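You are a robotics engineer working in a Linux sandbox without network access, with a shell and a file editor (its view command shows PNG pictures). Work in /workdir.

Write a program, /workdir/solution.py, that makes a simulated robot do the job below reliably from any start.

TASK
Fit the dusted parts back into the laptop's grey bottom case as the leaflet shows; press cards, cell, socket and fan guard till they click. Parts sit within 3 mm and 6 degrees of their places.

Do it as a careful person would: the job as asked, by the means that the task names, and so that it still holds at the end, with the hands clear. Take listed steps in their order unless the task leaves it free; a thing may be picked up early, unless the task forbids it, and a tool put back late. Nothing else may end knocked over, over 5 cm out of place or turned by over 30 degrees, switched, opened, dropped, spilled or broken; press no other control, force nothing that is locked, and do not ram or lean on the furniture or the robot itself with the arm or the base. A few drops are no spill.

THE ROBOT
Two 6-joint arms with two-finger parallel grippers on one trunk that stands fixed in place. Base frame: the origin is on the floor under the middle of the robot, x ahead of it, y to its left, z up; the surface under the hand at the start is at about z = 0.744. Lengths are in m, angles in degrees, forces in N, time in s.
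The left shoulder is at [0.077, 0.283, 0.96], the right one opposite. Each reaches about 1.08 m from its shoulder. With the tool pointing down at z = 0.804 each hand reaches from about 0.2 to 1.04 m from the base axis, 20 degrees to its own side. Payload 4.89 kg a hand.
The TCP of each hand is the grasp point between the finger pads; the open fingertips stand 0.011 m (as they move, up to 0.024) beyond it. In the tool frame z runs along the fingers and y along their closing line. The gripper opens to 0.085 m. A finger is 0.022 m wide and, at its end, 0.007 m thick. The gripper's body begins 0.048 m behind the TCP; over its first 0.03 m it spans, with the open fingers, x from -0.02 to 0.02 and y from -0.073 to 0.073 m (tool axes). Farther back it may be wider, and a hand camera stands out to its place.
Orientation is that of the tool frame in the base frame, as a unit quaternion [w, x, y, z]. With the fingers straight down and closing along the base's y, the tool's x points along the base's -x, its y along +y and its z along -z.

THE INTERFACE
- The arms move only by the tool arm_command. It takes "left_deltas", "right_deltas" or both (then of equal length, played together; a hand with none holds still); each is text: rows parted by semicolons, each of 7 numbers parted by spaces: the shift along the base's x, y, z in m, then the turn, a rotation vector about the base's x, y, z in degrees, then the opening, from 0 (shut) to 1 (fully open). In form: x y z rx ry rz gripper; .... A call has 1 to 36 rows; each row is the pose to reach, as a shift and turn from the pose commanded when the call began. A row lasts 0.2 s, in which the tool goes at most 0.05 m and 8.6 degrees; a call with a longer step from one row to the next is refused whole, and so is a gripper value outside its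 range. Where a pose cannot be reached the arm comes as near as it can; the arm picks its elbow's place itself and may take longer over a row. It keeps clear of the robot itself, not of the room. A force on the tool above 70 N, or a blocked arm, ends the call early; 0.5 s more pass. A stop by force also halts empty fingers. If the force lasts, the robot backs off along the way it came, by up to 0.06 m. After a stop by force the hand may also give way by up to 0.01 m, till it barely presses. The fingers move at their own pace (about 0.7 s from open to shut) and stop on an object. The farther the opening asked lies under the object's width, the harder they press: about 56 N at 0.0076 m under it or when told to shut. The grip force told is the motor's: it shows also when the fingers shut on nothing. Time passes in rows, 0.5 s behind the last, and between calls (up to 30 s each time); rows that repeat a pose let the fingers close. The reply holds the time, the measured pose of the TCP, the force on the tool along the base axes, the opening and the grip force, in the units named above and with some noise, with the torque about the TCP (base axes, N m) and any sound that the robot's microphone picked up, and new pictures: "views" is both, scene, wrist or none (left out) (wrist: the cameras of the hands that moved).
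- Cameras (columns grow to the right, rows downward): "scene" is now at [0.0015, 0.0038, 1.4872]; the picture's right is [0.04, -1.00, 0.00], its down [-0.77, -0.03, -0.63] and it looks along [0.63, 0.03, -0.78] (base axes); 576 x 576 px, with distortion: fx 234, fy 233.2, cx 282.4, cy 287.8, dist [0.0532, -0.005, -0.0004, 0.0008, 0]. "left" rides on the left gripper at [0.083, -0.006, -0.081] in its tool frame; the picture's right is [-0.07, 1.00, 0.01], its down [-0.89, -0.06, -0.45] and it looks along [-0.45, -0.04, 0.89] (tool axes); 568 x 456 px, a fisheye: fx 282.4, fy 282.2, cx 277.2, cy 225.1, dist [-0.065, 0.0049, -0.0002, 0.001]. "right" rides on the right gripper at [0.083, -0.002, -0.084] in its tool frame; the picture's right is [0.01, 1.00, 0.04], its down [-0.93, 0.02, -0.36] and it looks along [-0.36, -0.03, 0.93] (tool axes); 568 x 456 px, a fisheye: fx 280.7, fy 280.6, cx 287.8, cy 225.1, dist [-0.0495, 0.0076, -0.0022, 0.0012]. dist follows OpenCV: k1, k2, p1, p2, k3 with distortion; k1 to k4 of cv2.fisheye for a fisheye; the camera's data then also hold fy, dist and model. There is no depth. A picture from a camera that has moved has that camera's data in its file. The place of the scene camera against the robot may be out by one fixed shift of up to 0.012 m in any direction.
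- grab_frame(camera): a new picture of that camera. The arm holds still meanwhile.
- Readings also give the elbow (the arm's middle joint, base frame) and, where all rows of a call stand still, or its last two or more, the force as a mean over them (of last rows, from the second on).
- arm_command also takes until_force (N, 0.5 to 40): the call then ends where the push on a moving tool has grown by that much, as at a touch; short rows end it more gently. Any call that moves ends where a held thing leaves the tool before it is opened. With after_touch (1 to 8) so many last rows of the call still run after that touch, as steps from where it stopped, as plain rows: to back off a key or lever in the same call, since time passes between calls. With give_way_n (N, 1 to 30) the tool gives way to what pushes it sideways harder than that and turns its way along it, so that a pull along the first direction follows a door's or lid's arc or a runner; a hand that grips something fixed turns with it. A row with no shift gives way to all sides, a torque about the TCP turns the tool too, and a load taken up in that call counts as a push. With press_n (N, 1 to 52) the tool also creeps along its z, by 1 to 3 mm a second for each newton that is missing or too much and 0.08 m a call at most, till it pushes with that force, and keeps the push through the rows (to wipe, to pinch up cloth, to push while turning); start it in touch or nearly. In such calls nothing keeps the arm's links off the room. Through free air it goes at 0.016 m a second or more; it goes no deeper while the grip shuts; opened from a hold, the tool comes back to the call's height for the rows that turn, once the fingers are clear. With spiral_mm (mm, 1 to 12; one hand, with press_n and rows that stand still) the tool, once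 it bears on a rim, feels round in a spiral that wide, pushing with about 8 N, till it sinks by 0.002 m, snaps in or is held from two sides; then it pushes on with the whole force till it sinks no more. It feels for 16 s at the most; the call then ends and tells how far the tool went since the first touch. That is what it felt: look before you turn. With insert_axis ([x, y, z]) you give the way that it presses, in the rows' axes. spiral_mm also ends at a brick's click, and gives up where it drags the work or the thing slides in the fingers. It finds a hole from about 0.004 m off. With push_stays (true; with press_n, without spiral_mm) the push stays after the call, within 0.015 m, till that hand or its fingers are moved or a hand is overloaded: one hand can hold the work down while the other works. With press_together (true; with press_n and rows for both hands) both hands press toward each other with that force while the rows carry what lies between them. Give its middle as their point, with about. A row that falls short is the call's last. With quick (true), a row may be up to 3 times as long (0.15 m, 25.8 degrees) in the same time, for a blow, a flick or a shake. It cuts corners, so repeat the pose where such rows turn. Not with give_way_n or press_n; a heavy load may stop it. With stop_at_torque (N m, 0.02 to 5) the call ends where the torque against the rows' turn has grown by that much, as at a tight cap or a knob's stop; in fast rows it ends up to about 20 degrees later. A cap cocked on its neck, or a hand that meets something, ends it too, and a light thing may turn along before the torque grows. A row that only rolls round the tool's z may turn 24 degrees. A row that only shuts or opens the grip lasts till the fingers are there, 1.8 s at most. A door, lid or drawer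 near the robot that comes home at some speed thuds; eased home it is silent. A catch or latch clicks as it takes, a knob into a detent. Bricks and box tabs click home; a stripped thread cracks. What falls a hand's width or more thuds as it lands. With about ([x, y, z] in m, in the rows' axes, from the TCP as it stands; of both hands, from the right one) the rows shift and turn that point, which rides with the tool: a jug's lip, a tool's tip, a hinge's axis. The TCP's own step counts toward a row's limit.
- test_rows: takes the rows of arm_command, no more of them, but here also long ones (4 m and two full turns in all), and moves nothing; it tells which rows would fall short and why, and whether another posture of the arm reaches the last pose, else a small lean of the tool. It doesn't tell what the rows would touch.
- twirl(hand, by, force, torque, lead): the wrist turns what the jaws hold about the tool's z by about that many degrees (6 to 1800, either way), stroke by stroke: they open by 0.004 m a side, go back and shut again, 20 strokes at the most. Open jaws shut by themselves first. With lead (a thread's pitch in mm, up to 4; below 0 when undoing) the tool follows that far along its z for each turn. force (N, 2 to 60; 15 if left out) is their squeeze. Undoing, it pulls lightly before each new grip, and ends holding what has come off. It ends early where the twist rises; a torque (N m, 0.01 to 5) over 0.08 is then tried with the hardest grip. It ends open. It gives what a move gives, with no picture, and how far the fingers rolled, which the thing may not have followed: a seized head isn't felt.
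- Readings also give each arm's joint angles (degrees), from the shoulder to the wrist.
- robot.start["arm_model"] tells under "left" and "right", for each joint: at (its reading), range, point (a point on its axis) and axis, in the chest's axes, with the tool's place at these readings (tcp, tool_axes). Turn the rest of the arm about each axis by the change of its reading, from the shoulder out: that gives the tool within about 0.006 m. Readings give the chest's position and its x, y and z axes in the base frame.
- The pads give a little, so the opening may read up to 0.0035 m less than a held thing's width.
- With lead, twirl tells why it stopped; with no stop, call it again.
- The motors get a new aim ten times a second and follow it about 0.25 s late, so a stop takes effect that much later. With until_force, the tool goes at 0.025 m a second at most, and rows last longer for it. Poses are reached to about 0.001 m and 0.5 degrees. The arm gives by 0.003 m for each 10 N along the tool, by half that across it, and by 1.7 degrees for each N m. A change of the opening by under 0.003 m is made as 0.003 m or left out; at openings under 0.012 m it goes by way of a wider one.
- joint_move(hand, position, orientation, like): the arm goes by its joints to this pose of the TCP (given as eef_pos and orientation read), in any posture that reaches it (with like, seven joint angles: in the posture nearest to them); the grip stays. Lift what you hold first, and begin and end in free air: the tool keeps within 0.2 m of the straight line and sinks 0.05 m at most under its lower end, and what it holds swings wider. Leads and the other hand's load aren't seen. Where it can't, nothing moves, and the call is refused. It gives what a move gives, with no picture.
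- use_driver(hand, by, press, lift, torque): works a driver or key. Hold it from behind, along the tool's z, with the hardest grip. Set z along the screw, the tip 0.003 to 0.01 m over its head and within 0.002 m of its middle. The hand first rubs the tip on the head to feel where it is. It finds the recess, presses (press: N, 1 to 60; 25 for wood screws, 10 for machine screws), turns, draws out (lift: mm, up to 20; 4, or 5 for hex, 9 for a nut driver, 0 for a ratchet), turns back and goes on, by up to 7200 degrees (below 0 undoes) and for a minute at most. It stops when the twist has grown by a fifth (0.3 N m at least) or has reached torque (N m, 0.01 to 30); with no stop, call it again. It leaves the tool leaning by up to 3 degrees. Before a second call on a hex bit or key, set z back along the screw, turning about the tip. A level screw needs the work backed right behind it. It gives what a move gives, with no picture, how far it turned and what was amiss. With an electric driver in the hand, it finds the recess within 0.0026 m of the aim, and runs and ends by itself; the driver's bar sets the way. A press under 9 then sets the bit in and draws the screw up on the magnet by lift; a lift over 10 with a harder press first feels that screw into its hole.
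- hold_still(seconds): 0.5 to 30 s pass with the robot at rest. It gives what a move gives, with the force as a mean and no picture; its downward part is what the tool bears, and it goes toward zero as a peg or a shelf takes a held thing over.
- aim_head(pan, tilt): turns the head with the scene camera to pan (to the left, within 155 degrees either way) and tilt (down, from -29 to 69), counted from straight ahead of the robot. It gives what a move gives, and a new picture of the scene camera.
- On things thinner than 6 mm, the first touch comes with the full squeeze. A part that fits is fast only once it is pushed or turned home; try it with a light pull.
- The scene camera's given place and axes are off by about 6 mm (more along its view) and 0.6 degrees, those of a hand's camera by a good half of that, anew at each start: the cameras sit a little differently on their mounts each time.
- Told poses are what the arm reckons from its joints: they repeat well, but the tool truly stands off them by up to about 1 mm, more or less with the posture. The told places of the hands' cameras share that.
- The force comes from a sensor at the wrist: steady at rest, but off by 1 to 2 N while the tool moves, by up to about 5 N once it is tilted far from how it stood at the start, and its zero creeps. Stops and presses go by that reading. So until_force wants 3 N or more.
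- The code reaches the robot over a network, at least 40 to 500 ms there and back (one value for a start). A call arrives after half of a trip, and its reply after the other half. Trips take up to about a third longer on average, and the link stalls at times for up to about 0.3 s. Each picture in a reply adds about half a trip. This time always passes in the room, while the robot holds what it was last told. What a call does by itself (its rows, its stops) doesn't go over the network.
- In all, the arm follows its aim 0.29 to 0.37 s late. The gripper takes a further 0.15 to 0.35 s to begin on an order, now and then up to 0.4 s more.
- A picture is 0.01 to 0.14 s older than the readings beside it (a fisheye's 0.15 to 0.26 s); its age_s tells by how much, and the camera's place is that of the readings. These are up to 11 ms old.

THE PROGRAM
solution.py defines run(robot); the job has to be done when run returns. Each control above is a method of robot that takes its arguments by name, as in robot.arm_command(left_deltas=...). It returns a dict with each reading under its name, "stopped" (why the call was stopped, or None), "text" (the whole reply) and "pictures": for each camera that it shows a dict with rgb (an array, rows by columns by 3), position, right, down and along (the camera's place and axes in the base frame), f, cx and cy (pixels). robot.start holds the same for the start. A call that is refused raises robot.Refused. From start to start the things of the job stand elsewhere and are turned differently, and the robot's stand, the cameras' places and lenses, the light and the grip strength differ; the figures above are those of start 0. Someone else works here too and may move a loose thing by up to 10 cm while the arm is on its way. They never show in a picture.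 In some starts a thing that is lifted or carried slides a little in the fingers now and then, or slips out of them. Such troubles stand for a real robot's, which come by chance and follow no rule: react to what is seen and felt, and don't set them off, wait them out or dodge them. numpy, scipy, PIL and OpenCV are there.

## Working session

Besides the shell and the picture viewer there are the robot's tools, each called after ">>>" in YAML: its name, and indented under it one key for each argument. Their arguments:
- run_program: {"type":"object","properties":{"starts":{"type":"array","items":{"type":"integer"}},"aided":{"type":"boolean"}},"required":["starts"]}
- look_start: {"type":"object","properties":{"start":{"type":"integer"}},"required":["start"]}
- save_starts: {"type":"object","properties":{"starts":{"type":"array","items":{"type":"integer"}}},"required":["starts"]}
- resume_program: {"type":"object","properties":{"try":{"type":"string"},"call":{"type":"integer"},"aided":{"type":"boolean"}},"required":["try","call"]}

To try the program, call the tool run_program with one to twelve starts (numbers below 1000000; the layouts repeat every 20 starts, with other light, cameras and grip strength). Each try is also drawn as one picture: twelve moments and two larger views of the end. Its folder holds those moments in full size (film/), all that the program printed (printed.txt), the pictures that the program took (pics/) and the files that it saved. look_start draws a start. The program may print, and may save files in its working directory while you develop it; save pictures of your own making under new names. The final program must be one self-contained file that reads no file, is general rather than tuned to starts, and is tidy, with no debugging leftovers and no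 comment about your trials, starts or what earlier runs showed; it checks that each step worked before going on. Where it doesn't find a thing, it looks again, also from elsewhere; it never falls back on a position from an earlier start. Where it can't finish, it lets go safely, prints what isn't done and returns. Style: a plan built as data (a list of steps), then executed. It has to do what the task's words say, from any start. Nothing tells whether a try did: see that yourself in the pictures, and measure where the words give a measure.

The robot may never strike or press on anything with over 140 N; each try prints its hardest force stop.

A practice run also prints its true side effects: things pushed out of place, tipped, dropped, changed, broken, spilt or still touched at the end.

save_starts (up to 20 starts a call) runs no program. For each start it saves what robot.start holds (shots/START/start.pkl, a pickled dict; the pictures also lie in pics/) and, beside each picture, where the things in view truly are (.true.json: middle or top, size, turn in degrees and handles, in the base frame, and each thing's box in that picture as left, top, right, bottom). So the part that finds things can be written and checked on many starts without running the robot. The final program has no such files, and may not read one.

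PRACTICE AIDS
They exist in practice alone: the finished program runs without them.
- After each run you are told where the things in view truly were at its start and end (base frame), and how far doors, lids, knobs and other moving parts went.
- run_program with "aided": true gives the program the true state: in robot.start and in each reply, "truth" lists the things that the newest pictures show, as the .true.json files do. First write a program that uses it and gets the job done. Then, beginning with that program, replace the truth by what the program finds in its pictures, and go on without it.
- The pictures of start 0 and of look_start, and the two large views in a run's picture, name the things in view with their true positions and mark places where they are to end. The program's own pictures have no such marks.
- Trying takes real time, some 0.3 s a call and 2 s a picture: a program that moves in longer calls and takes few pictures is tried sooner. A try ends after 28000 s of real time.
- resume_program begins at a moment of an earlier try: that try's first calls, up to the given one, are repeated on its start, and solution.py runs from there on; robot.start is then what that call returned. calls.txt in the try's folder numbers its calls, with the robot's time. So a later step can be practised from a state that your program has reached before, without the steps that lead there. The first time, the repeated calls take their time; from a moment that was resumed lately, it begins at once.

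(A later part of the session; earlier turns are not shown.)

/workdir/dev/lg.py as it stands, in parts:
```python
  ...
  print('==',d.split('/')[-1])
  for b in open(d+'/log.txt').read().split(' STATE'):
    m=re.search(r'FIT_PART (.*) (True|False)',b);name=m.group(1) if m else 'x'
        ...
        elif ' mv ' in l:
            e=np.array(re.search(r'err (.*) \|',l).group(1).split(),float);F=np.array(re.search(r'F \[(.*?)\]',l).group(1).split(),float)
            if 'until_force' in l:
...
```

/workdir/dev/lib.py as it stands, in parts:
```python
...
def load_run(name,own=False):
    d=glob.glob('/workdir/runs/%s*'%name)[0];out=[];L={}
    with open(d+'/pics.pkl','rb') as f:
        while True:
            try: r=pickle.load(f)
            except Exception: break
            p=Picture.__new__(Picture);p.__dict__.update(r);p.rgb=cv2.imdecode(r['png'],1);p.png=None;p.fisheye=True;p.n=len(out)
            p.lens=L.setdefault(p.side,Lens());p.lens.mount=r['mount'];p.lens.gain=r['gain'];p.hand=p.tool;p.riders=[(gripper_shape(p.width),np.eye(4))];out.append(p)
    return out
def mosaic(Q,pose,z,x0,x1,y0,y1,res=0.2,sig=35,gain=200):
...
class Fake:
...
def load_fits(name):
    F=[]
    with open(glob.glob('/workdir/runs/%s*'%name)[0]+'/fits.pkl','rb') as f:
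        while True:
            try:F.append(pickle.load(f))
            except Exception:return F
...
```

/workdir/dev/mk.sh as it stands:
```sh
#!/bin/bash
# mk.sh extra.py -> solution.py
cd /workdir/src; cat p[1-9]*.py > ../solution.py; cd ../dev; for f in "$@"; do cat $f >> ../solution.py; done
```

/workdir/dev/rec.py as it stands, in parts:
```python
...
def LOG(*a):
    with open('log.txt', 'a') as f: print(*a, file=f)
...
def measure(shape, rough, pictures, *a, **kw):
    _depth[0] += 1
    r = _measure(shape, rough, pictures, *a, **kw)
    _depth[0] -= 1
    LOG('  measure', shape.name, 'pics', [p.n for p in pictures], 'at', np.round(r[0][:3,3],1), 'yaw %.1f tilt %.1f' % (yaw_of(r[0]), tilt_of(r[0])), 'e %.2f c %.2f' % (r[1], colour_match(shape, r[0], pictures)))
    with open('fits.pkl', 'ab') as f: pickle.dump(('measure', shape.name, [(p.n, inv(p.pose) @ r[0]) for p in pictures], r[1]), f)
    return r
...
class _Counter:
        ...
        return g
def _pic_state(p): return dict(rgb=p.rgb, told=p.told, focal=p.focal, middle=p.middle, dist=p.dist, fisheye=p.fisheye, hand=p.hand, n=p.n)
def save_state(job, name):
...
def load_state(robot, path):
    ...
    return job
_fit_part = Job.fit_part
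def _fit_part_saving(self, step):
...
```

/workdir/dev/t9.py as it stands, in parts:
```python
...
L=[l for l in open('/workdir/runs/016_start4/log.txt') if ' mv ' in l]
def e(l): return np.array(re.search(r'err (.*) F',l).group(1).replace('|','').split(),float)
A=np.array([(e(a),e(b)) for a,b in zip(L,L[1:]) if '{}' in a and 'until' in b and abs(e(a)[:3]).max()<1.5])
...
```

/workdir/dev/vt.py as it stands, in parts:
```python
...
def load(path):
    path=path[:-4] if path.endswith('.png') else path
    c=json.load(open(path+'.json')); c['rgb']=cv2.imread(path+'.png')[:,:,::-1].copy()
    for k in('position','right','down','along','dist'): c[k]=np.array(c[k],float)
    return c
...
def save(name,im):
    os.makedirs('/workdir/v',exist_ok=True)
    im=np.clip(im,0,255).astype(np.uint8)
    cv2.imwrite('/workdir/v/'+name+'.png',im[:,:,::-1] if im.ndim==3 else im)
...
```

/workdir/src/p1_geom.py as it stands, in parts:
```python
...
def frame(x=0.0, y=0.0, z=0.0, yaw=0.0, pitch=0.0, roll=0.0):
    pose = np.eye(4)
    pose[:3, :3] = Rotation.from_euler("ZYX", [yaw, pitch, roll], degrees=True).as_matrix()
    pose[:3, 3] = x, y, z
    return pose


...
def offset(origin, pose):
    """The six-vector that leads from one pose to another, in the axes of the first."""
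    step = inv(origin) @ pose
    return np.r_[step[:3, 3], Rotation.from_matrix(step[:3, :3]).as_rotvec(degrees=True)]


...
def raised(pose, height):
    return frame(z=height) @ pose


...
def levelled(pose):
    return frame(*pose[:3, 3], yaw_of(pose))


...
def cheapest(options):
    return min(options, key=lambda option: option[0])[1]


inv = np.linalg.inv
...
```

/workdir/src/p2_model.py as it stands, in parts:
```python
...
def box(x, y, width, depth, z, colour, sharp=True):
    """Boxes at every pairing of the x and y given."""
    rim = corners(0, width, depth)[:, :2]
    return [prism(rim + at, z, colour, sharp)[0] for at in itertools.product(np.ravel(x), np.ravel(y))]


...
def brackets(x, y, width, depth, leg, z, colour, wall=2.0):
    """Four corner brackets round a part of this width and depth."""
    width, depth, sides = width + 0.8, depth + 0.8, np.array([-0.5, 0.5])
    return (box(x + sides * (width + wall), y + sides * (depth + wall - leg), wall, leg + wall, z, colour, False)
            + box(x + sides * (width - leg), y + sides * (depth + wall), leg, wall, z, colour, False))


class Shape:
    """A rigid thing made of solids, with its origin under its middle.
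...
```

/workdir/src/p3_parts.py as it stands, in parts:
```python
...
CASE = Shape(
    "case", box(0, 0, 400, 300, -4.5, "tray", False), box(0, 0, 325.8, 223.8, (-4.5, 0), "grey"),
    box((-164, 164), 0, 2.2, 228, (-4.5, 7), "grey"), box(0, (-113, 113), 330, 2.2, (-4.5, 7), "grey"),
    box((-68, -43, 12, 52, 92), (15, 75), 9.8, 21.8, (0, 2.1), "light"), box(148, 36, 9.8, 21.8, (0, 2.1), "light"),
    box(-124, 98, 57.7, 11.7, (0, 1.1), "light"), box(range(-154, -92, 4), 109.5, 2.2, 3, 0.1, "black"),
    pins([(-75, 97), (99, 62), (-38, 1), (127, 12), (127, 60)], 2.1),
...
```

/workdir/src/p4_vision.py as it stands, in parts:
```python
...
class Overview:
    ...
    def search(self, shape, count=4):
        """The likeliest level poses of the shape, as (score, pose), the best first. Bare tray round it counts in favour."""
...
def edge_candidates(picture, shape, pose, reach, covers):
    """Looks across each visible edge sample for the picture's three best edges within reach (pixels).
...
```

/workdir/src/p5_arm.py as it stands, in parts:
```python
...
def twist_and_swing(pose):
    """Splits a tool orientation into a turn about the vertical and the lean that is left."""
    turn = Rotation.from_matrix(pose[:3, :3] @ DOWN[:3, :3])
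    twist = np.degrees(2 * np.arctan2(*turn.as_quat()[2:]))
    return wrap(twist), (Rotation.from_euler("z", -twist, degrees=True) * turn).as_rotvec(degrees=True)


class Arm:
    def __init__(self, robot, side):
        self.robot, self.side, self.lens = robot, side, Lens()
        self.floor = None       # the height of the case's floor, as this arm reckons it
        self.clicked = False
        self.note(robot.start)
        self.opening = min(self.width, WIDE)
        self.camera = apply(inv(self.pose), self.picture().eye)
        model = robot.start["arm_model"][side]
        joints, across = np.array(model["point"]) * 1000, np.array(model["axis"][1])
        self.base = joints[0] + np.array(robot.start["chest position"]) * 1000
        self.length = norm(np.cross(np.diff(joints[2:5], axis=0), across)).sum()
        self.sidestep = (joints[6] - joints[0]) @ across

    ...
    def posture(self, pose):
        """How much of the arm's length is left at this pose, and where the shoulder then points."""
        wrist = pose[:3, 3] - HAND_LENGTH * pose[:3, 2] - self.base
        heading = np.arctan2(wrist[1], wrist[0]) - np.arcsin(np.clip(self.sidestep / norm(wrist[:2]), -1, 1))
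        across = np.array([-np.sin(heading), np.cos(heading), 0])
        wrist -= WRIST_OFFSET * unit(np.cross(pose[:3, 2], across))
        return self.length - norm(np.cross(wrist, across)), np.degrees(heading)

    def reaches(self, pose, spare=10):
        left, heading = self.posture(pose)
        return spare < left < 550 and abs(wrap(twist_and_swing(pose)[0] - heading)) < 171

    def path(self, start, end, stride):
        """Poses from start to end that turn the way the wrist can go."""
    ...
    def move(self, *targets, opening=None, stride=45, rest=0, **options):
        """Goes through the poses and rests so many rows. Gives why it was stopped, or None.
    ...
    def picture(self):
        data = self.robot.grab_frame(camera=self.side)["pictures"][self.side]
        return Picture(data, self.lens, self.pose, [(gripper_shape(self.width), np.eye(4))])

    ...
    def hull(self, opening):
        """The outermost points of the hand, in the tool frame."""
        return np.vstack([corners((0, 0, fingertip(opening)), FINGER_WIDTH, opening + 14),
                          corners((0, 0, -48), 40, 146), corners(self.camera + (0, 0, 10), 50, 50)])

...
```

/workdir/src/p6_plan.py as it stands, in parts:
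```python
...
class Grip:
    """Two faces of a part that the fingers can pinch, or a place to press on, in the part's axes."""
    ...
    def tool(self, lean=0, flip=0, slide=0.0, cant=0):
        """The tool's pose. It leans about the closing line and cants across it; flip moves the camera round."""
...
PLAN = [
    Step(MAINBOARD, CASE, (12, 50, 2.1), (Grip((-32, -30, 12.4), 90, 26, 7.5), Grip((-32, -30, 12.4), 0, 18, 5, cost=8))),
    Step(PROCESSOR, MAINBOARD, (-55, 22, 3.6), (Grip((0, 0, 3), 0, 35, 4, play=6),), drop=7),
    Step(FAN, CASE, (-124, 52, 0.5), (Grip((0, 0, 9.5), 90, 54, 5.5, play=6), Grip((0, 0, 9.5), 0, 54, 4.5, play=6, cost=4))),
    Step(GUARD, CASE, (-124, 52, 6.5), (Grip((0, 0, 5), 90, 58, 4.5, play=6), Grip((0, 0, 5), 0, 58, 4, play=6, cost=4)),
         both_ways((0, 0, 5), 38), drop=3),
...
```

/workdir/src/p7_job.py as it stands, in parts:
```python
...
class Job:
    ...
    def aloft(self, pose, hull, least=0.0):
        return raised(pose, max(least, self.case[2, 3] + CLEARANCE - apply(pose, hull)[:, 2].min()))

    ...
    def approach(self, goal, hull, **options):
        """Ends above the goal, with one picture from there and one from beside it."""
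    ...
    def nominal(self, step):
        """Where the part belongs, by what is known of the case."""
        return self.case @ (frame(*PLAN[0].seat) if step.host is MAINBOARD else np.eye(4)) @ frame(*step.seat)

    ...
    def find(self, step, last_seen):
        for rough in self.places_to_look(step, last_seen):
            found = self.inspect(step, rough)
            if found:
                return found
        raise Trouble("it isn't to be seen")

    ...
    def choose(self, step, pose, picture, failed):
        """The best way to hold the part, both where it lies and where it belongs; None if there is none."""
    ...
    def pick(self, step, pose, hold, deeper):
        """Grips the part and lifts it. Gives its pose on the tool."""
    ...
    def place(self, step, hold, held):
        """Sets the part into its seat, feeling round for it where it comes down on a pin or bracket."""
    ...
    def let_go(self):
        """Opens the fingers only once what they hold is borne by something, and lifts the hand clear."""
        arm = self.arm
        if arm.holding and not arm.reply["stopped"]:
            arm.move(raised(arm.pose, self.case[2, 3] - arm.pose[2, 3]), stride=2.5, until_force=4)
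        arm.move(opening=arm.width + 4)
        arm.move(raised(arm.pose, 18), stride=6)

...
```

View /workdir/v/a.png

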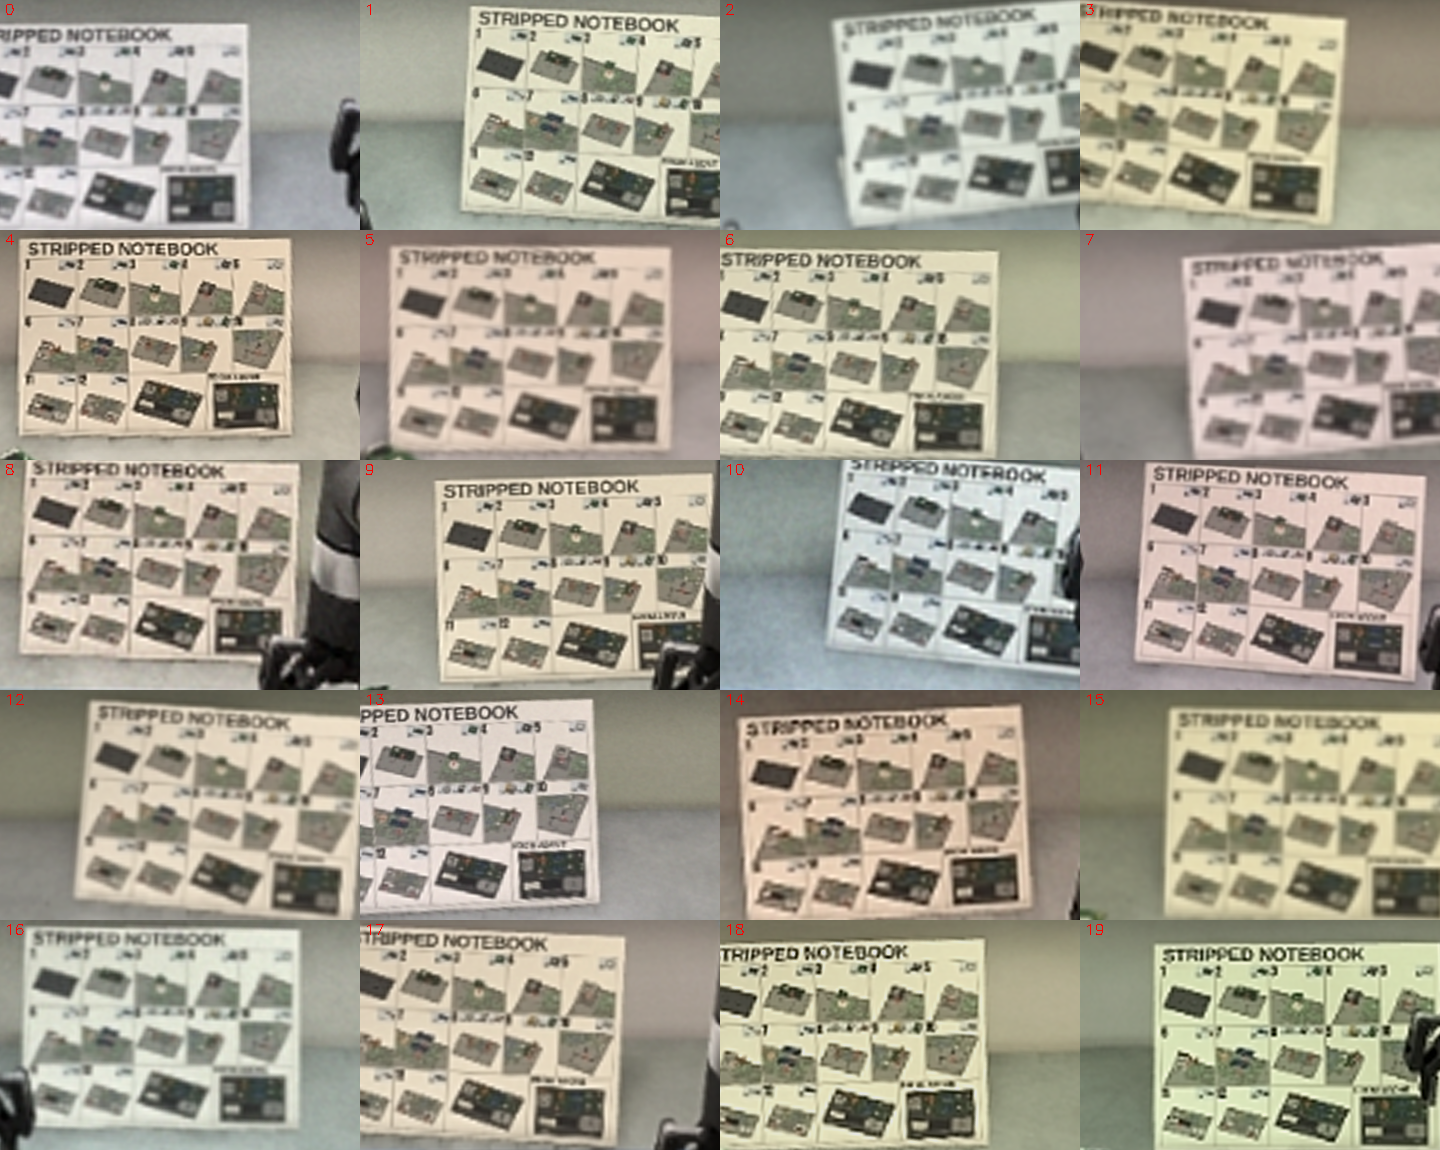

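```bash
cd /workdir/dev; cat > t12.py <<'E'
from lib import *
exec(open('rec.py').read().split('def _pic_state')[1].split('_fit_part =')[0].split('\n',1)[1])
P=load_run('017_start5');F=load_fits('017_start5')
job=load_state(Fake(5),'/workdir/runs/017_start5/state_6.pkl');arm=job.arm=job.arms[1];arm.pose=P[151].tool
pose=[P[151].pose@T for f in F if f[0]=='misfit' for k,T in f[2] if k==151][0];step=PLAN[7]
options = [(abs(lean) + 8 * (a is not arm) + len(a.path(a.pose, pose @ grip.tool(lean, flip), 1e3)) / 8,(a.side,grip,lean,flip))
   for a, grip, flip, lean in itertools.product(job.arms, step.press, (0, 180), range(-20, 21, 4)) if a.reaches(raised(pose @ grip.tool(lean, flip), 30), 7)]
s,g,l,f=cheapest(options);print(s,g,l,f)
goal=levelled(pose)@g.tool(l,f)
for T in (arm.pose,goal,raised(goal,6),job.aloft(goal,arm.hull(0))): print(T[:3,3],twist_and_swing(T),arm.posture(T))
print(Fake(5).start['arm_model']['right']['range'])
import re
R=[]
for r in ['016','017_start1','017_start5']:
  prev=None
  for l in open(glob.glob('/workdir/runs/%s*'%r)[0]+'/log.txt'):
    if ' mv ' in l:
        e=np.array(re.search(r'err (.*) F',l).group(1).replace('|','').split(),float);z=float(re.search(r' z (\S+)',l).group(1));Fz=np.array(re.search(r'F \[(.*?)\]',l).group(1).split(),float)
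        if 'STOP' not in l and 'stopped' not in l and abs(Fz).max()<3 and 'opening' not in l: R.append(('until' in l,*e))
R=np.array(R)
for k in (0,1):
    E=R[R[:,0]==k,1:];print(k,len(E),E.mean(0),E.std(0),abs(E).max(0))
E
python t12.py; sed -n '/^4[0-9][0-9] 83[0-9]/p;/^5[0-9][0-9] 83[0-9]/p' ../runs/017_start5/calls.txt; grep -v "as was asked" ../runs/017_start5/texts.txt | cut -c1-420
```

```text
right Grip(at=(0, 0, 3), across=0, width=0.0, bite=0.0, play=0.0, cost=0.0) -8 180
[ 965.2 -140.3  800.8] (np.float64(3.9063226772165365), array([ 0.07, -8.15,  0.  ])) (np.float64(8.854374812046785), np.float64(9.220511589049343))
[ 976.96 -138.9   789.54] (np.float64(3.560621704293794), array([ 0., -8.,  0.])) (np.float64(-2.7350240002342616), np.float64(9.21537077841187))
[ 976.96 -138.9   795.54] (np.float64(3.560621704293794), array([ 0., -8.,  0.])) (np.float64(-3.1643571203296688), np.float64(9.21537077841187))
[ 976.96 -138.9   811.32] (np.float64(3.560621704293794), array([ 0., -8.,  0.])) (np.float64(-4.501869556003271), np.float64(9.21537077841187))
[[-170.0, 170.0], [-95.0, 112.0], [0.0, 0.0], [2.0, 164.0], [-66.0, 273.0], [-170.0, 170.0], [-175.0, 175.0]]
0 529 [-0.1  -0.02 -0.25 -0.01  0.04  0.  ] [0.47 0.4  1.79 0.18 0.21 0.17] [ 1.6   1.6  27.7   0.58  0.8   0.65]
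1 62 [-0.04 -0.02  0.08  0.02 -0.03 -0.01] [0.35 0.31 0.57 0.18 0.19 0.2 ] [0.9  0.69 2.62 0.43 0.42 0.46]
510 830.0 s arm_command
511 831.6 s arm_command
512 834.5 s arm_command
513 834.6 s grab_frame
514 836.7 s arm_command
515 836.8 s grab_frame
516 838.7 s arm_command
{'stride': 8} ['time_s: 444.3', "left joints allow a turn about the tool's z of: [280.0, -70.0]", 'stopped in row 7 (left hand): the held thing left the tool; the commanded pose is now the measured one']
{'stride': 5} ['time_s: 921.1', "right joints allow a turn about the tool's z of: [150.0, -190.0]", 'stopped in row 4 (right hand): the held thing left the tool; the commanded pose is now the measured one']
{'rest': 3, 'stride': 35} ['time_s: 1083.6', "right joints allow a turn about the tool's z of: [170.0, -170.0]", 'stopped in row 15 (right hand): the held thing left the tool; the commanded pose is now the measured one']
{'rest': 3, 'stride': 35} ['time_s: 2461.0', "right joints allow a turn about the tool's z of: [250.0, -100.0]", 'stopped in row 7 (right hand): the held thing left the tool; the commanded pose is now the measured one']
{'stride': 5} ['time_s: 2482.0', "right joints allow a turn about the tool's z of: [230.0, -110.0]", 'stopped in row 4 (right hand): the held thing left the tool; the commanded pose is now the measured one']
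{'rest': 3, 'stride': 35} ['time_s: 2687.2', "right joints allow a turn about the tool's z of: [160.0, -190.0]", 'stopped in row 7 (right hand): the held thing left the tool; the commanded pose is now the measured one']
```

```bash
cd /workdir/dev; cat > t13.py <<'E'
from lib import *
P=load_run('017_start1');case=pickle.load(open('/workdir/runs/017_start1/state_p.pkl','rb'))['case']
Q=[P[k] for k in (2,14,15,16,28,29)]
a=mosaic(Q,case,4,-190,190,-135,135,res=0.25,sig=60,gain=170)
save('a',a)
Q=[P[k] for k in range(2,30)]
save('b',mosaic(Q,case,-2,-450,450,-240,160,res=0.58,sig=60,gain=170))
E
python t13.py
```

```text
(no output)
```

View /workdir/v/a.png

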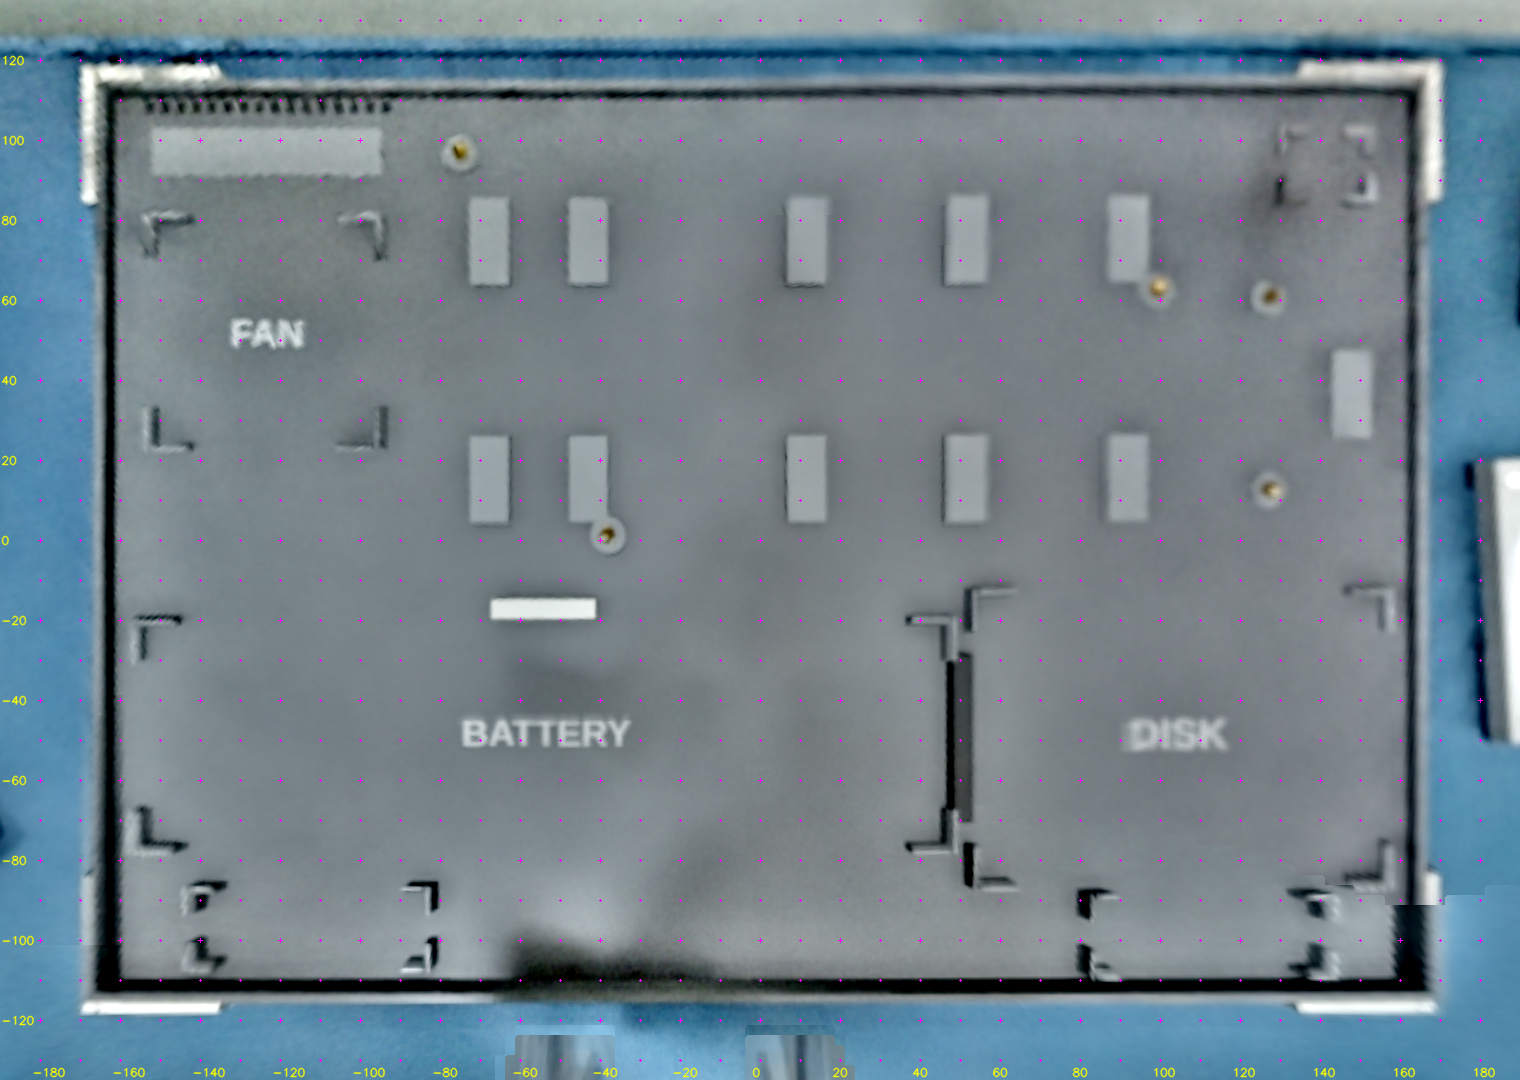

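```bash
cd /workdir/dev; cat > t13.py <<'E'
from lib import *
def br(x,y,w,d,leg,z,wall=2.):
    s=brackets(x,y,w,d,leg,z,'grey',wall)
    for q in s:q.sharp=True
    return s
for run in ('017_start1','017_start5','014'):
    P=load_run(run);case=pickle.load(open(glob.glob('/workdir/runs/%s*'%run)[0]+'/state_p.pkl','rb'))['case']
    print(run)
    for name,a in dict(fan=(-124,52,54,54,10),socket=(141,93,18,14,5),battery=(-54,-49,200,54,10),disk=(105,-50,100,70,10),sp=(-112,-97,56,16,5.5)).items():
        o=[]
        for h in (3,4,5,6,7,8):
            sh=Shape('b',box(0,0,400,300,0,'grey',False),br(*a,(0,h)))
            r=[edge_candidates(P[k],sh,case,2,()) for k in (2,14,15,16,28,29,34,35,36,37)]
            pl=np.vstack([q[0] for q in r]);st=np.vstack([q[1] for q in r]);o.append((st*np.exp(-.5*(pl/.7)**2)).max(1).mean())
        print(name,np.array(o))
    sh=Shape('t',box(0,-42,1000,500,-10.5,'light',False),box(0,-42,850,336,(-10.5,-4.5),'tray',False),box((-423.5,423.5),-42,3,336,(-10.5,-1.5),'tray'),box(0,(-208.5,124.5),850,3,(-10.5,-1.5),'tray'))
    if run=='017_start1':
        Q=P[2:30]
        save('a',np.vstack([np.hstack([mosaic(Q,case,-1.5,x-50,x+50,y-40,y+40,res=.25,sig=80,gain=170) for x in (-420,420)]) for y in (120,-210)]))
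E
python t13.py
```

```text
017_start1
fan [0.15 0.32 0.47 0.44 0.33 0.23]
socket [0.18 0.3  0.41 0.4  0.33 0.28]
battery [0.17 0.37 0.47 0.4  0.41 0.36]
disk [0.2  0.42 0.59 0.47 0.35 0.21]
sp [0.11 0.33 0.59 0.55 0.27 0.08]
017_start5
fan [0.15 0.35 0.5  0.45 0.27 0.16]
socket [0.22 0.45 0.62 0.56 0.33 0.16]
battery [0.14 0.27 0.28 0.29 0.34 0.26]
disk [0.08 0.26 0.35 0.36 0.29 0.19]
sp [0.08 0.21 0.36 0.37 0.24 0.12]
014
fan [0.17 0.4  0.61 0.53 0.3  0.16]
socket [0.2  0.4  0.57 0.51 0.32 0.21]
battery [0.24 0.46 0.57 0.53 0.4  0.27]
disk [0.24 0.54 0.6  0.46 0.32 0.2 ]
sp [0.18 0.4  0.56 0.53 0.43 0.3 ]
```

View /workdir/v/a.png

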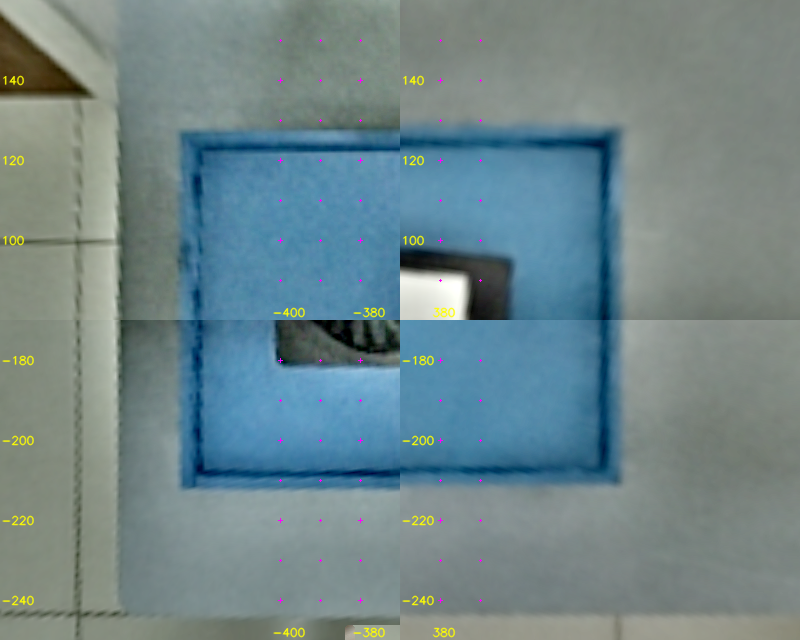

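```bash
cd /workdir/dev; cat > x.py <<'E'
def run(robot):
    job=load_state(_Counter(robot),'/workdir/runs/014_start4/state_p.pkl');job.robot.n=52
    for k in (9,7):
        step=PLAN[k];leg=replace(step,host=CASE,seat=(-20-(k==7)*70,-52,0),drop=30)
        pose,pic=job.find(step,None);hold=job.choose(leg,pose,pic,[]);held=job.pick(step,pose,hold,0.5);job.place(leg,hold,held);job.let_go()
        arm=job.arm;g=replace(step.grips[0],bite=step.grips[0].at[2]);w=g.width;pose=job.nominal(leg)
        for name,lean,push,unders in [('A',0,0,(1.5,)),('A2',0,0,(1.5,7)),('B',0,0,(7,)),('C',0,4,(7,)),('C2',0,4,(1.5,)),('D',25,0,(1.5,)),('D2',25,2,(7,)),('E',-12,1,(3,))]:
            LOG(' TEST',step.part.name,name)
            tool=g.tool(lean,hold.flip)
            pics=job.approach(pose@tool,arm.hull(w+5),opening=w+5)
            pose,sc,_=measure(step.part,pose,pics);pose=levelled(pose);pose[2,3]=job.case[2,3];goal=pose@tool
            arm.move(raised(goal,6));arm.move(raised(goal,6));arm.move(raised(goal,6))
            arm.move(raised(goal,-3),stride=1.5,until_force=3)
            if push: arm.move(raised(arm.pose,-push))
            for u in unders: arm.move(opening=w-u)
            arm.move(raised(goal,8),stride=4);arm.move(opening=w-7) if arm.holding else 0
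            LOG(' RESULT',name,arm.holding,arm.width);arm.picture()
            arm.move(raised(goal,1),stride=3,until_force=3) if arm.holding else 0
            arm.move(opening=w+5);arm.move(raised(goal,20))
        for force,shift in [(2,(4,0,0,0)),(2,(0,4,0,0)),(4,(-4,-4,0,0)),(3,(0,0,0,8))]:
            tool=Grip((0,0,3),0).tool(0,hold.flip)
            pics=job.approach(pose@tool,arm.hull(50),opening=50);new=measure(step.part,pose,pics)[0];LOG(' MOVED',offset(pose,new));pose=levelled(new)
            LOG(' DRAG',force,shift)
            arm.move(raised(pose@tool,5),opening=0,rest=3);arm.move(raised(pose@tool,-3),stride=1.5,until_force=3);arm.move(raised(arm.pose,-force))
            arm.move(raised(pose@frame(*shift)@inv(pose)@arm.pose,0),stride=1);arm.move(raised(arm.pose,15))
        pics=job.approach(pose@tool,arm.hull(50),opening=50);new=measure(step.part,pose,pics)[0];LOG(' MOVED',offset(pose,new))
E
./mk.sh rec.py x.py
```

```text
(no output)
```

>>> resume_program:
  try: "014_start4"
  call: 52
  aided: true

```text
start 4: the program crashed; ended at 109 s after 0 calls; force stops 0; side effects: none; picture: runs/018_start4/film.png
truly, at the start (base frame, m): dusted mainboard middle [0.855, 0.288, 0.773], turned 135.0 degrees; laptop processor middle [0.607, 0.157, 0.764], turned 91.0 degrees; copper heat pipe middle [0.711, 0.331, 0.761], turned -88.0 degrees; laptop fan middle [0.622, 0.401, 0.759], turned -163.0 degrees; laptop battery middle [0.886, -0.295, 0.76], turned 88.0 degrees; laptop disk middle [0.773, -0.268, 0.767], turned 96.0 degrees; laptop speaker middle [0.668, -0.192, 0.759], turned 91.0 degrees; laptop speaker middle [0.63, -0.342, 0.759], turned -85.0 degrees; port board middle [0.781, -0.358, 0.767], turned 100.0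 degrees; steel fan guard middle [0.625, 0.292, 0.763], turned -81.0 degrees; laptop memory card middle [0.611, 0.077, 0.763], turned 101.0 degrees; laptop memory card middle [0.621, -0.024, 0.763], turned 88.0 degrees; wireless card middle [0.62, -0.102, 0.763], turned -107.0 degrees; flash card middle [0.619, -0.165, 0.763], turned 90.0 degrees; clock cell middle [0.61, 0.215, 0.763], turned -108.0 degrees; charging socket middle [0.634, -0.248, 0.76], turned 134.0 degrees
truly, at the end (base frame, m): dusted mainboard middle [0.855, 0.288, 0.773], turned 135.0 degrees; laptop processor middle [0.607, 0.157, 0.764], turned 91.0 degrees; copper heat pipe middle [0.696, 0.357, 0.761], turned -88.0 degrees; laptop fan middle [0.622, 0.401, 0.759], turned -163.0 degrees; laptop battery middle [0.886, -0.295, 0.76], turned 88.0 degrees; laptop disk middle [0.773, -0.268, 0.767], turned 96.0 degrees; laptop speaker middle [0.668, -0.192, 0.759], turned 91.0 degrees; laptop speaker middle [0.63, -0.342, 0.759], turned -85.0 degrees; port board middle [0.781, -0.358, 0.767], turned 100.0 degrees; steel fan guard middle [0.625, 0.292, 0.763], turned -81.0 degrees; laptop memory card middle [0.611, 0.077, 0.763], turned 101.0 degrees; laptop memory card middle [0.621, -0.024, 0.763], turned 88.0 degrees; wireless card middle [0.62, -0.102, 0.763], turned -107.0 degrees; flash card middle [0.619, -0.165, 0.763], turned 90.0 degrees; clock cell middle [0.61, 0.215, 0.763], turned -108.0 degrees; charging socket middle [0.634, -0.248, 0.76], turned 134.0 degrees
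Traceback (most recent call last):
  File "solution.py", line 1239, in run
    job=load_state(_Counter(robot),'/workdir/runs/014_start4/state_p.pkl');job.robot.n=52
  File "solution.py", line 1219, in load_state
    job.done = [PLAN[k] for k in d['done']]; job.views = {}
                                 ~^^^^^^^^
KeyError: 'done'
```

```bash
cd /workdir/runs; cat 018*/log.txt | sed -n '/TEST/,$p' | sed -e "s/{'stops so far.*//" -e 's/ | .* F / F/' -e 's/   mv t[0-9]* [lr] //' -e "s/{}//" -e "s/'//g" -e 's/  */ /g' | cut -c1-110 | grep -v "measure\|fit " | head -150
```

```text
cat: '018*/log.txt': No such file or directory
```

```bash
cd /workdir/dev; sed -i "s/for k in d\['done'\]/for k in d.get('done',[])/" rec.py; python - <<'E'
import pickle
d=pickle.load(open('/workdir/runs/014_start4/state_p.pkl','rb'));print(d.keys(),d['arms'][0].keys())
for a in d['arms']: a.setdefault('clicked',False);a.setdefault('holding',False)
pickle.dump(d,open('/workdir/runs/014_start4/state_p.pkl','wb'))
E
./mk.sh rec.py x.py
cat > mv.sh <<'E'
#!/bin/bash
# mv.sh RUN FROMPATTERN : terse move log
cat /workdir/runs/$1*/log.txt | sed -n "/$2/,\$p" | sed -e "s/{'stops so far.*//" -e 's/ | .* F / F/' -e 's/   mv t[0-9]* [lr] //' -e "s/{}//" -e "s/'//g" -e 's/until_force/uf/' -e 's/opening/o/' -e 's/  */ /g' | cut -c1-120
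E
chmod +x mv.sh
```

```text
dict_keys(['case', 'fitted', 'arm', 'arms', 'lens', 'views']) dict_keys(['side', 'pose', 'width', 'force', 'aim', 'opening', 'camera', 'base', 'length', 'sidestep'])
```

>>> resume_program:
  try: "014_start4"
  call: 52
  aided: true

```text
start 4: the program crashed; ended at 109 s after 0 calls; force stops 0; side effects: none; picture: runs/019_start4/film.png
truly, at the start (base frame, m): dusted mainboard middle [0.855, 0.288, 0.773], turned 135.0 degrees; laptop processor middle [0.607, 0.157, 0.764], turned 91.0 degrees; copper heat pipe middle [0.711, 0.331, 0.761], turned -88.0 degrees; laptop fan middle [0.622, 0.401, 0.759], turned -163.0 degrees; laptop battery middle [0.886, -0.295, 0.76], turned 88.0 degrees; laptop disk middle [0.773, -0.268, 0.767], turned 96.0 degrees; laptop speaker middle [0.668, -0.192, 0.759], turned 91.0 degrees; laptop speaker middle [0.63, -0.342, 0.759], turned -85.0 degrees; port board middle [0.781, -0.358, 0.767], turned 100.0 degrees; steel fan guard middle [0.625, 0.292, 0.763], turned -81.0 degrees; laptop memory card middle [0.611, 0.077, 0.763], turned 101.0 degrees; laptop memory card middle [0.621, -0.024, 0.763], turned 88.0 degrees; wireless card middle [0.62, -0.102, 0.763], turned -107.0 degrees; flash card middle [0.619, -0.165, 0.763], turned 90.0 degrees; clock cell middle [0.61, 0.215, 0.763], turned -108.0 degrees; charging socket middle [0.634, -0.248, 0.76], turned 134.0 degrees
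truly, at the end (base frame, m): dusted mainboard middle [0.855, 0.288, 0.773], turned 135.0 degrees; laptop processor middle [0.607, 0.157, 0.764], turned 91.0 degrees; copper heat pipe middle [0.696, 0.357, 0.761], turned -88.0 degrees; laptop fan middle [0.622, 0.401, 0.759], turned -163.0 degrees; laptop battery middle [0.886, -0.295, 0.76], turned 88.0 degrees; laptop disk middle [0.773, -0.268, 0.767], turned 96.0 degrees; laptop speaker middle [0.668, -0.192, 0.759], turned 91.0 degrees; laptop speaker middle [0.63, -0.342, 0.759], turned -85.0 degrees; port board middle [0.781, -0.358, 0.767], turned 100.0 degrees; steel fan guard middle [0.625, 0.292, 0.763], turned -81.0 degrees; laptop memory card middle [0.611, 0.077, 0.763], turned 101.0 degrees; laptop memory card middle [0.621, -0.024, 0.763], turned 88.0 degrees; wireless card middle [0.62, -0.102, 0.763], turned -107.0 degrees; flash card middle [0.619, -0.165, 0.763], turned 90.0 degrees; clock cell middle [0.61, 0.215, 0.763], turned -108.0 degrees; charging socket middle [0.634, -0.248, 0.76], turned 134.0 degrees
Traceback (most recent call last):
  File "solution.py", line 1242, in run
    pose,pic=job.find(step,None);hold=job.choose(leg,pose,pic,[]);held=job.pick(step,pose,hold,0.5);job.place(leg,hold,held);job.let_go()
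             ~~~~~~~~^^^^^^^^^^^
  File "solution.py", line 1186, in outer
    try: r = inner(self, *a, **kw)
             ~~~~~^^^^^^^^^^^^^^^^
  File "solution.py", line 951, in find
    for rough in self.places_to_look(step, last_seen):
                 ~~~~~~~~~~~~~~~~~~~^^^^^^^^^^^^^^^^^
  File "solution.py", line 947, in places_to_look
    bench = Overview(sum(self.views.values(), []), self.case @ frame(0, -40, 6), (1140, 570), 1.5)
  File "solution.py", line 418, in __init__
    image, shown = picture.flattened(self.places)
                   ~~~~~~~~~~~~~~~~~^^^^^^^^^^^^^
  File "solution.py", line 389, in flattened
    shown = np.uint8(self.shows(coarse.reshape(-1, 3))).reshape(coarse.shape[:2])
                     ~~~~~~~~~~^^^^^^^^^^^^^^^^^^^^^^^
  File "solution.py", line 369, in shows
    for shape, pose in [*((shape, self.hand @ pose) for shape, pose in self.riders), *covers]:
                       ^^^^^^^^^^^^^^^^^^^^^^^^^^^^^^^^^^^^^^^^^^^^^^^^^^^^^^^^^^^^^^^^^^^^^^
  File "solution.py", line 369, in <genexpr>
    for shape, pose in [*((shape, self.hand @ pose) for shape, pose in self.riders), *covers]:
                                  ^^^^^^^^^
AttributeError: 'Picture' object has no attribute 'hand'
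```

```bash
cd /workdir/dev; ./mv.sh 019 TEST | grep "TEST\|RESULT\|{o:\|MOVED\|DRAG\|stopped" | grep -v " g 0 *$" | head -120;  ./mv.sh 019 TEST | grep -A4 TEST | grep "^ z" | cut -d' ' -f5-7 | paste - - -
```

```text
cat: '/workdir/runs/019*/log.txt': No such file or directory
cat: '/workdir/runs/019*/log.txt': No such file or directory
```

```bash
cd /workdir/dev; python - <<'E'
import pickle
d=pickle.load(open('/workdir/runs/014_start4/state_p.pkl','rb'));print(d['views'][0][0].keys())
for a in d['arms']: a.setdefault('floor',d['case'][2,3])
for v in d['views'].values():
    for p in v: p['hand']=p['tool']
pickle.dump(d,open('/workdir/runs/014_start4/state_p.pkl','wb'))
E
cat > dry.py <<'E'
# dry run of solution.py on a kinematic dummy (pictures are the start's) to catch crashes
import sys,os,pickle,runpy,numpy as np
from scipy.spatial.transform import Rotation as R
os.makedirs('/tmp/dry',exist_ok=True);os.chdir('/tmp/dry');os.system('rm -f /tmp/dry/*')
class Dummy:
    class Refused(Exception):pass
    def __init__(s,k): s.start=pickle.load(open(f'/workdir/shots/{k}/start.pkl','rb'));s.now=dict(s.start,stopped=None);s.n=0
    def grab_frame(s,camera): return s.start
    def arm_command(s,**kw):
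        s.n+=1
        if s.n>int(sys.argv[2]): print('ok so far');sys.exit()
        for side in('left','right'):
            if side+'_deltas' in kw:
                r=np.array(kw[side+'_deltas'].split(';')[-1].split(),float);n=s.now=dict(s.now)
                n[side+'_eef_pos']=np.array(n[side+'_eef_pos'])+r[:3];n[side+'_gripper_width']=r[6]*.085
                n[side+'_orientation']=np.roll((R.from_rotvec(r[3:6],degrees=True)*R.from_quat(np.roll(n[side+'_orientation'],-1))).as_quat(),1)
        return s.now
runpy.run_path('/workdir/solution.py')['run'](Dummy(sys.argv[1]))
E
python dry.py 4 3 2>&1 | tail -5
```

```text
dict_keys(['rgb', 'told', 'focal', 'middle', 'dist', 'fisheye', 'tool', 'n'])
    self.travel(cheapest(options), hull, opening=WIDE, rest=3)
    ~~~~~~~~~~~^^^^^^^^^^^^^^^^^^^^^^^^^^^^^^^^^^^^^^^^^^^^^^^
  File "/workdir/solution.py", line 823, in travel
    raise Trouble(stopped or "the arm didn't get there")
<run_path>.Trouble: the arm didn't get there
```

>>> resume_program:
  try: "014_start4"
  call: 52
  aided: true

```text
start 4: the program ran to its end; ended at 538 s after 348 calls; force stops 0; side effects: none; picture: runs/020_start4/film.png
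truly, at the start (base frame, m): dusted mainboard middle [0.855, 0.288, 0.773], turned 135.0 degrees; laptop processor middle [0.607, 0.157, 0.764], turned 91.0 degrees; copper heat pipe middle [0.711, 0.331, 0.761], turned -88.0 degrees; laptop fan middle [0.622, 0.401, 0.759], turned -163.0 degrees; laptop battery middle [0.886, -0.295, 0.76], turned 88.0 degrees; laptop disk middle [0.773, -0.268, 0.767], turned 96.0 degrees; laptop speaker middle [0.668, -0.192, 0.759], turned 91.0 degrees; laptop speaker middle [0.63, -0.342, 0.759], turned -85.0 degrees; port board middle [0.781, -0.358, 0.767], turned 100.0 degrees; steel fan guard middle [0.625, 0.292, 0.763], turned -81.0 degrees; laptop memory card middle [0.611, 0.077, 0.763], turned 101.0 degrees; laptop memory card middle [0.621, -0.024, 0.763], turned 88.0 degrees; wireless card middle [0.62, -0.102, 0.763], turned -107.0 degrees; flash card middle [0.619, -0.165, 0.763], turned 90.0 degrees; clock cell middle [0.61, 0.215, 0.763], turned -108.0 degrees; charging socket middle [0.634, -0.248, 0.76], turned 134.0 degrees
truly, at the end (base frame, m): dusted mainboard middle [0.855, 0.288, 0.773], turned 135.0 degrees; laptop processor middle [0.607, 0.157, 0.764], turned 91.0 degrees; copper heat pipe middle [0.696, 0.357, 0.761], turned -88.0 degrees; laptop fan middle [0.623, 0.401, 0.759], turned -163.0 degrees; laptop battery middle [0.886, -0.295, 0.76], turned 88.0 degrees; laptop disk middle [0.773, -0.268, 0.767], turned 96.0 degrees; laptop speaker middle [0.668, -0.192, 0.759], turned 91.0 degrees; laptop speaker middle [0.63, -0.342, 0.759], turned -85.0 degrees; port board middle [0.781, -0.358, 0.767], turned 100.0 degrees; steel fan guard middle [0.625, 0.292, 0.763], turned -81.0 degrees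; laptop memory card middle [0.611, 0.077, 0.763], turned 101.0 degrees; laptop memory card middle [0.621, -0.024, 0.763], turned 88.0 degrees; wireless card middle [0.704, 0.046, 0.76], turned 96.0 degrees; flash card middle [0.619, -0.166, 0.763], turned 90.0 degrees; clock cell middle [0.733, 0.111, 0.76], turned -126.0 degrees; charging socket middle [0.634, -0.248, 0.76], turned 134.0 degrees
```

```bash
cd /workdir/dev; ./mv.sh 020 TEST | grep "TEST\|RESULT\|{o:\|MOVED\|DRAG\|stopped" | awk '/TEST/{s=1} /RESULT/{print;s=0} /MOVED|DRAG/{print} s{print}' | head -120;  ./mv.sh 020 TEST | grep -A4 TEST | grep "^ *z" | awk '{print $4,$5,$6}' | paste - - -
```

```text
 TEST wireless card A
{o: 28.5} z 781.9 err -0.10 0.10 0.60 F[0.1 0.6 1.9] w 29.0 g 0 
 RESULT A False 28.7
 TEST wireless card A2
{o: 28.5} z 781.9 err 0.10 0.10 0.50 F[-0.2 0. 0.3] w 29.0 g 0 
{o: 23} z 783.6 err 0.20 0.00 1.70 F[ 0. -0.1 3.5] w 23.8 g 1 
 RESULT A2 False 23.099999999999998
 TEST wireless card B
{o: 23} z 783.5 err 0.20 -0.70 2.20 F[-0.1 -0.9 4.5] w 23.8 g 1 
 RESULT B False 23.099999999999998
 TEST wireless card C
{o: 23} z 782.5 err 0.40 0.60 1.30 F[-2.4 1.3 10.9] w 19.5 g 1 
 RESULT C False 23.099999999999998
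 TEST wireless card C2
{o: 28.5} z 781.6 err 0.80 0.10 -0.30 F[0.7 1.6 7.3] w 28.7 g 0 
 RESULT C2 False 28.400000000000002
 TEST wireless card D
{o: 28.5} z 784.3 err 0.10 -0.20 0.50 F[ 0. -0.6 2.5] w 28.4 g 0 
 RESULT D False 28.400000000000002
 TEST wireless card D2
{o: 23} z 784.5 err 0.70 -0.10 0.70 F[0.6 0.1 7.7] w 23.1 g 0 
 RESULT D2 False 23.8
 TEST wireless card E
{o: 27} z 783.6 err -0.10 -0.60 0.60 F[ 0.9 -1. 4.3] w 27.1 g 0 
 RESULT E False 27.099999999999998
 MOVED [ 0.19 0.19 -0.14 -5.78 -0.24 -0.25]
 DRAG 2 (4, 0, 0, 0)
 MOVED [-0.22 -0.01 -0. -4.24 -1.81 -0.95]
 DRAG 2 (0, 4, 0, 0)
 MOVED [-0.04 -0.45 0.17 -4.56 0.36 -0.07]
 DRAG 4 (-4, -4, 0, 0)
 MOVED [ 0.09 -1.27 0.58 -2.64 -0.24 -1.15]
 DRAG 3 (0, 0, 0, 8)
 MOVED [-0.2 -0.43 0.71 -0.93 -0.83 -0.64]
 TEST cell A
{o: 18.5} z 782.4 err 0.00 -0.10 0.10 F[ 0.2 -0.4 0.6] w 19.5 g 3 
 RESULT A False 19.5
 TEST cell A2
{o: 18.5} z 782.4 err 0.10 0.00 0.20 F[0.4 0.2 1.1] w 19.5 g 5 
{o: 13} z 782.5 err -0.10 0.00 0.10 F[0.2 0. 0.4] w 19.5 g 23 
{o: 13} z 789.2 err 0.20 0.00 -0.20 F[ 0.4 -0.1 -0.1] w 19.5 g 23 
 RESULT A2 True 19.5
 TEST cell B
{o: 13} z 782.8 err 0.00 0.10 0.30 F[ 0.1 -0.4 0. ] w 19.5 g 24 
{o: 13} z 789.0 err 0.10 0.10 0.00 F[ 0.1 -0.1 -0.4] w 19.5 g 23 
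 RESULT B True 19.5
 TEST cell C
{o: 13} z 782.3 err 0.40 -0.10 0.00 F[-1.3 0.2 8.9] w 19.5 g 24 
{o: 13} z 785.4 err 0.00 0.10 0.00 F[ 0.8 0. -0.3] w 19.5 g 23 
 RESULT C True 19.5
 TEST cell C2
{o: 18.5} z 782.4 err 0.10 -0.10 0.30 F[-1.4 0.6 9.2] w 19.5 g 2 
 RESULT C2 False 19.5
 TEST cell D
{o: 18.5} z 785.2 err 0.00 0.00 0.30 F[-0.5 0. 1.6] w 19.5 g 3 
 RESULT D False 19.5
 TEST cell D2
{o: 13} z 784.9 err 0.90 0.30 0.40 F[ 0.2 -0.1 4.2] w 19.1 g 22 
{o: 13} z 789.0 err 0.00 0.10 -0.10 F[-0.4 0.1 0.4] w 19.1 g 22 
 RESULT D2 True 19.099999999999998
 TEST cell E
{o: 17} z 784.1 err -0.20 0.30 0.30 F[ 0.2 -0.1 2.2] w 19.1 g 17 
{o: 13} z 789.3 err 0.00 0.00 0.00 F[ 0.3 -0.4 -0.8] w 19.1 g 23 
 RESULT E True 19.099999999999998
 MOVED [ 0.15 -0.24 -0.06 1.51 -0.58 1.27]
 DRAG 2 (4, 0, 0, 0)
 MOVED [ 2.97 0.3 0.06 1.3 -0.78 0.41]
 DRAG 2 (0, 4, 0, 0)
 MOVED [-0.38 3.54 -0.07 1.85 -0.28 1.4 ]
 DRAG 4 (-4, -4, 0, 0)
 MOVED [-3.48 -3.61 0.35 1.08 0.92 -0.31]
 DRAG 3 (0, 0, 0, 8)
 MOVED [-0.33 0.11 -0.06 0.81 0.03 -0.97]
0.46 -0.46 0.47	0.86 -0.36 0.07	-0.34 0.54 0.27
-0.43 -0.10 0.07	-0.53 0.00 0.07	0.77 0.00 -0.03
0.56 -0.27 0.17	-0.44 0.53 -0.13	-0.04 -0.67 -0.63
-0.22 -0.19 -0.13	-0.32 -0.09 0.07	0.28 0.61 -0.33
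-0.45 -0.07 -0.13	0.45 0.13 -0.03	-0.45 0.33 0.07
-0.13 0.11 0.14	0.27 -0.59 0.24	0.17 0.51 0.24
0.42 0.06 0.44	0.12 0.06 -0.36	-0.48 -1.14 -0.26
-0.07 0.30 -0.20	-0.27 -0.40 -0.10	0.23 0.20 -0.30
0.59 0.15 0.15	-0.51 -0.35 0.05	-0.11 -0.15 -0.95
0.59 -0.02 -0.25	-0.71 -0.22 -0.15	0.49 -0.12 -0.15
-0.19 0.40 0.25	0.11 -0.40 -0.45	0.11 0.30 -0.55
-0.52 0.11 -0.25	0.58 0.51 -0.15	-0.42 -0.99 -0.15
-0.25 0.14 0.25	0.05 0.14 0.15	0.55 -0.46 -0.75
0.03 -0.32 -0.37	0.23 -0.02 1.03	0.03 0.28 -0.07
0.04 -0.34 0.73	0.04 -0.34 -0.57	0.34 -0.44 0.43
0.52 -0.71 0.15	-0.68 0.09 0.05	0.22 0.49 0.05
```

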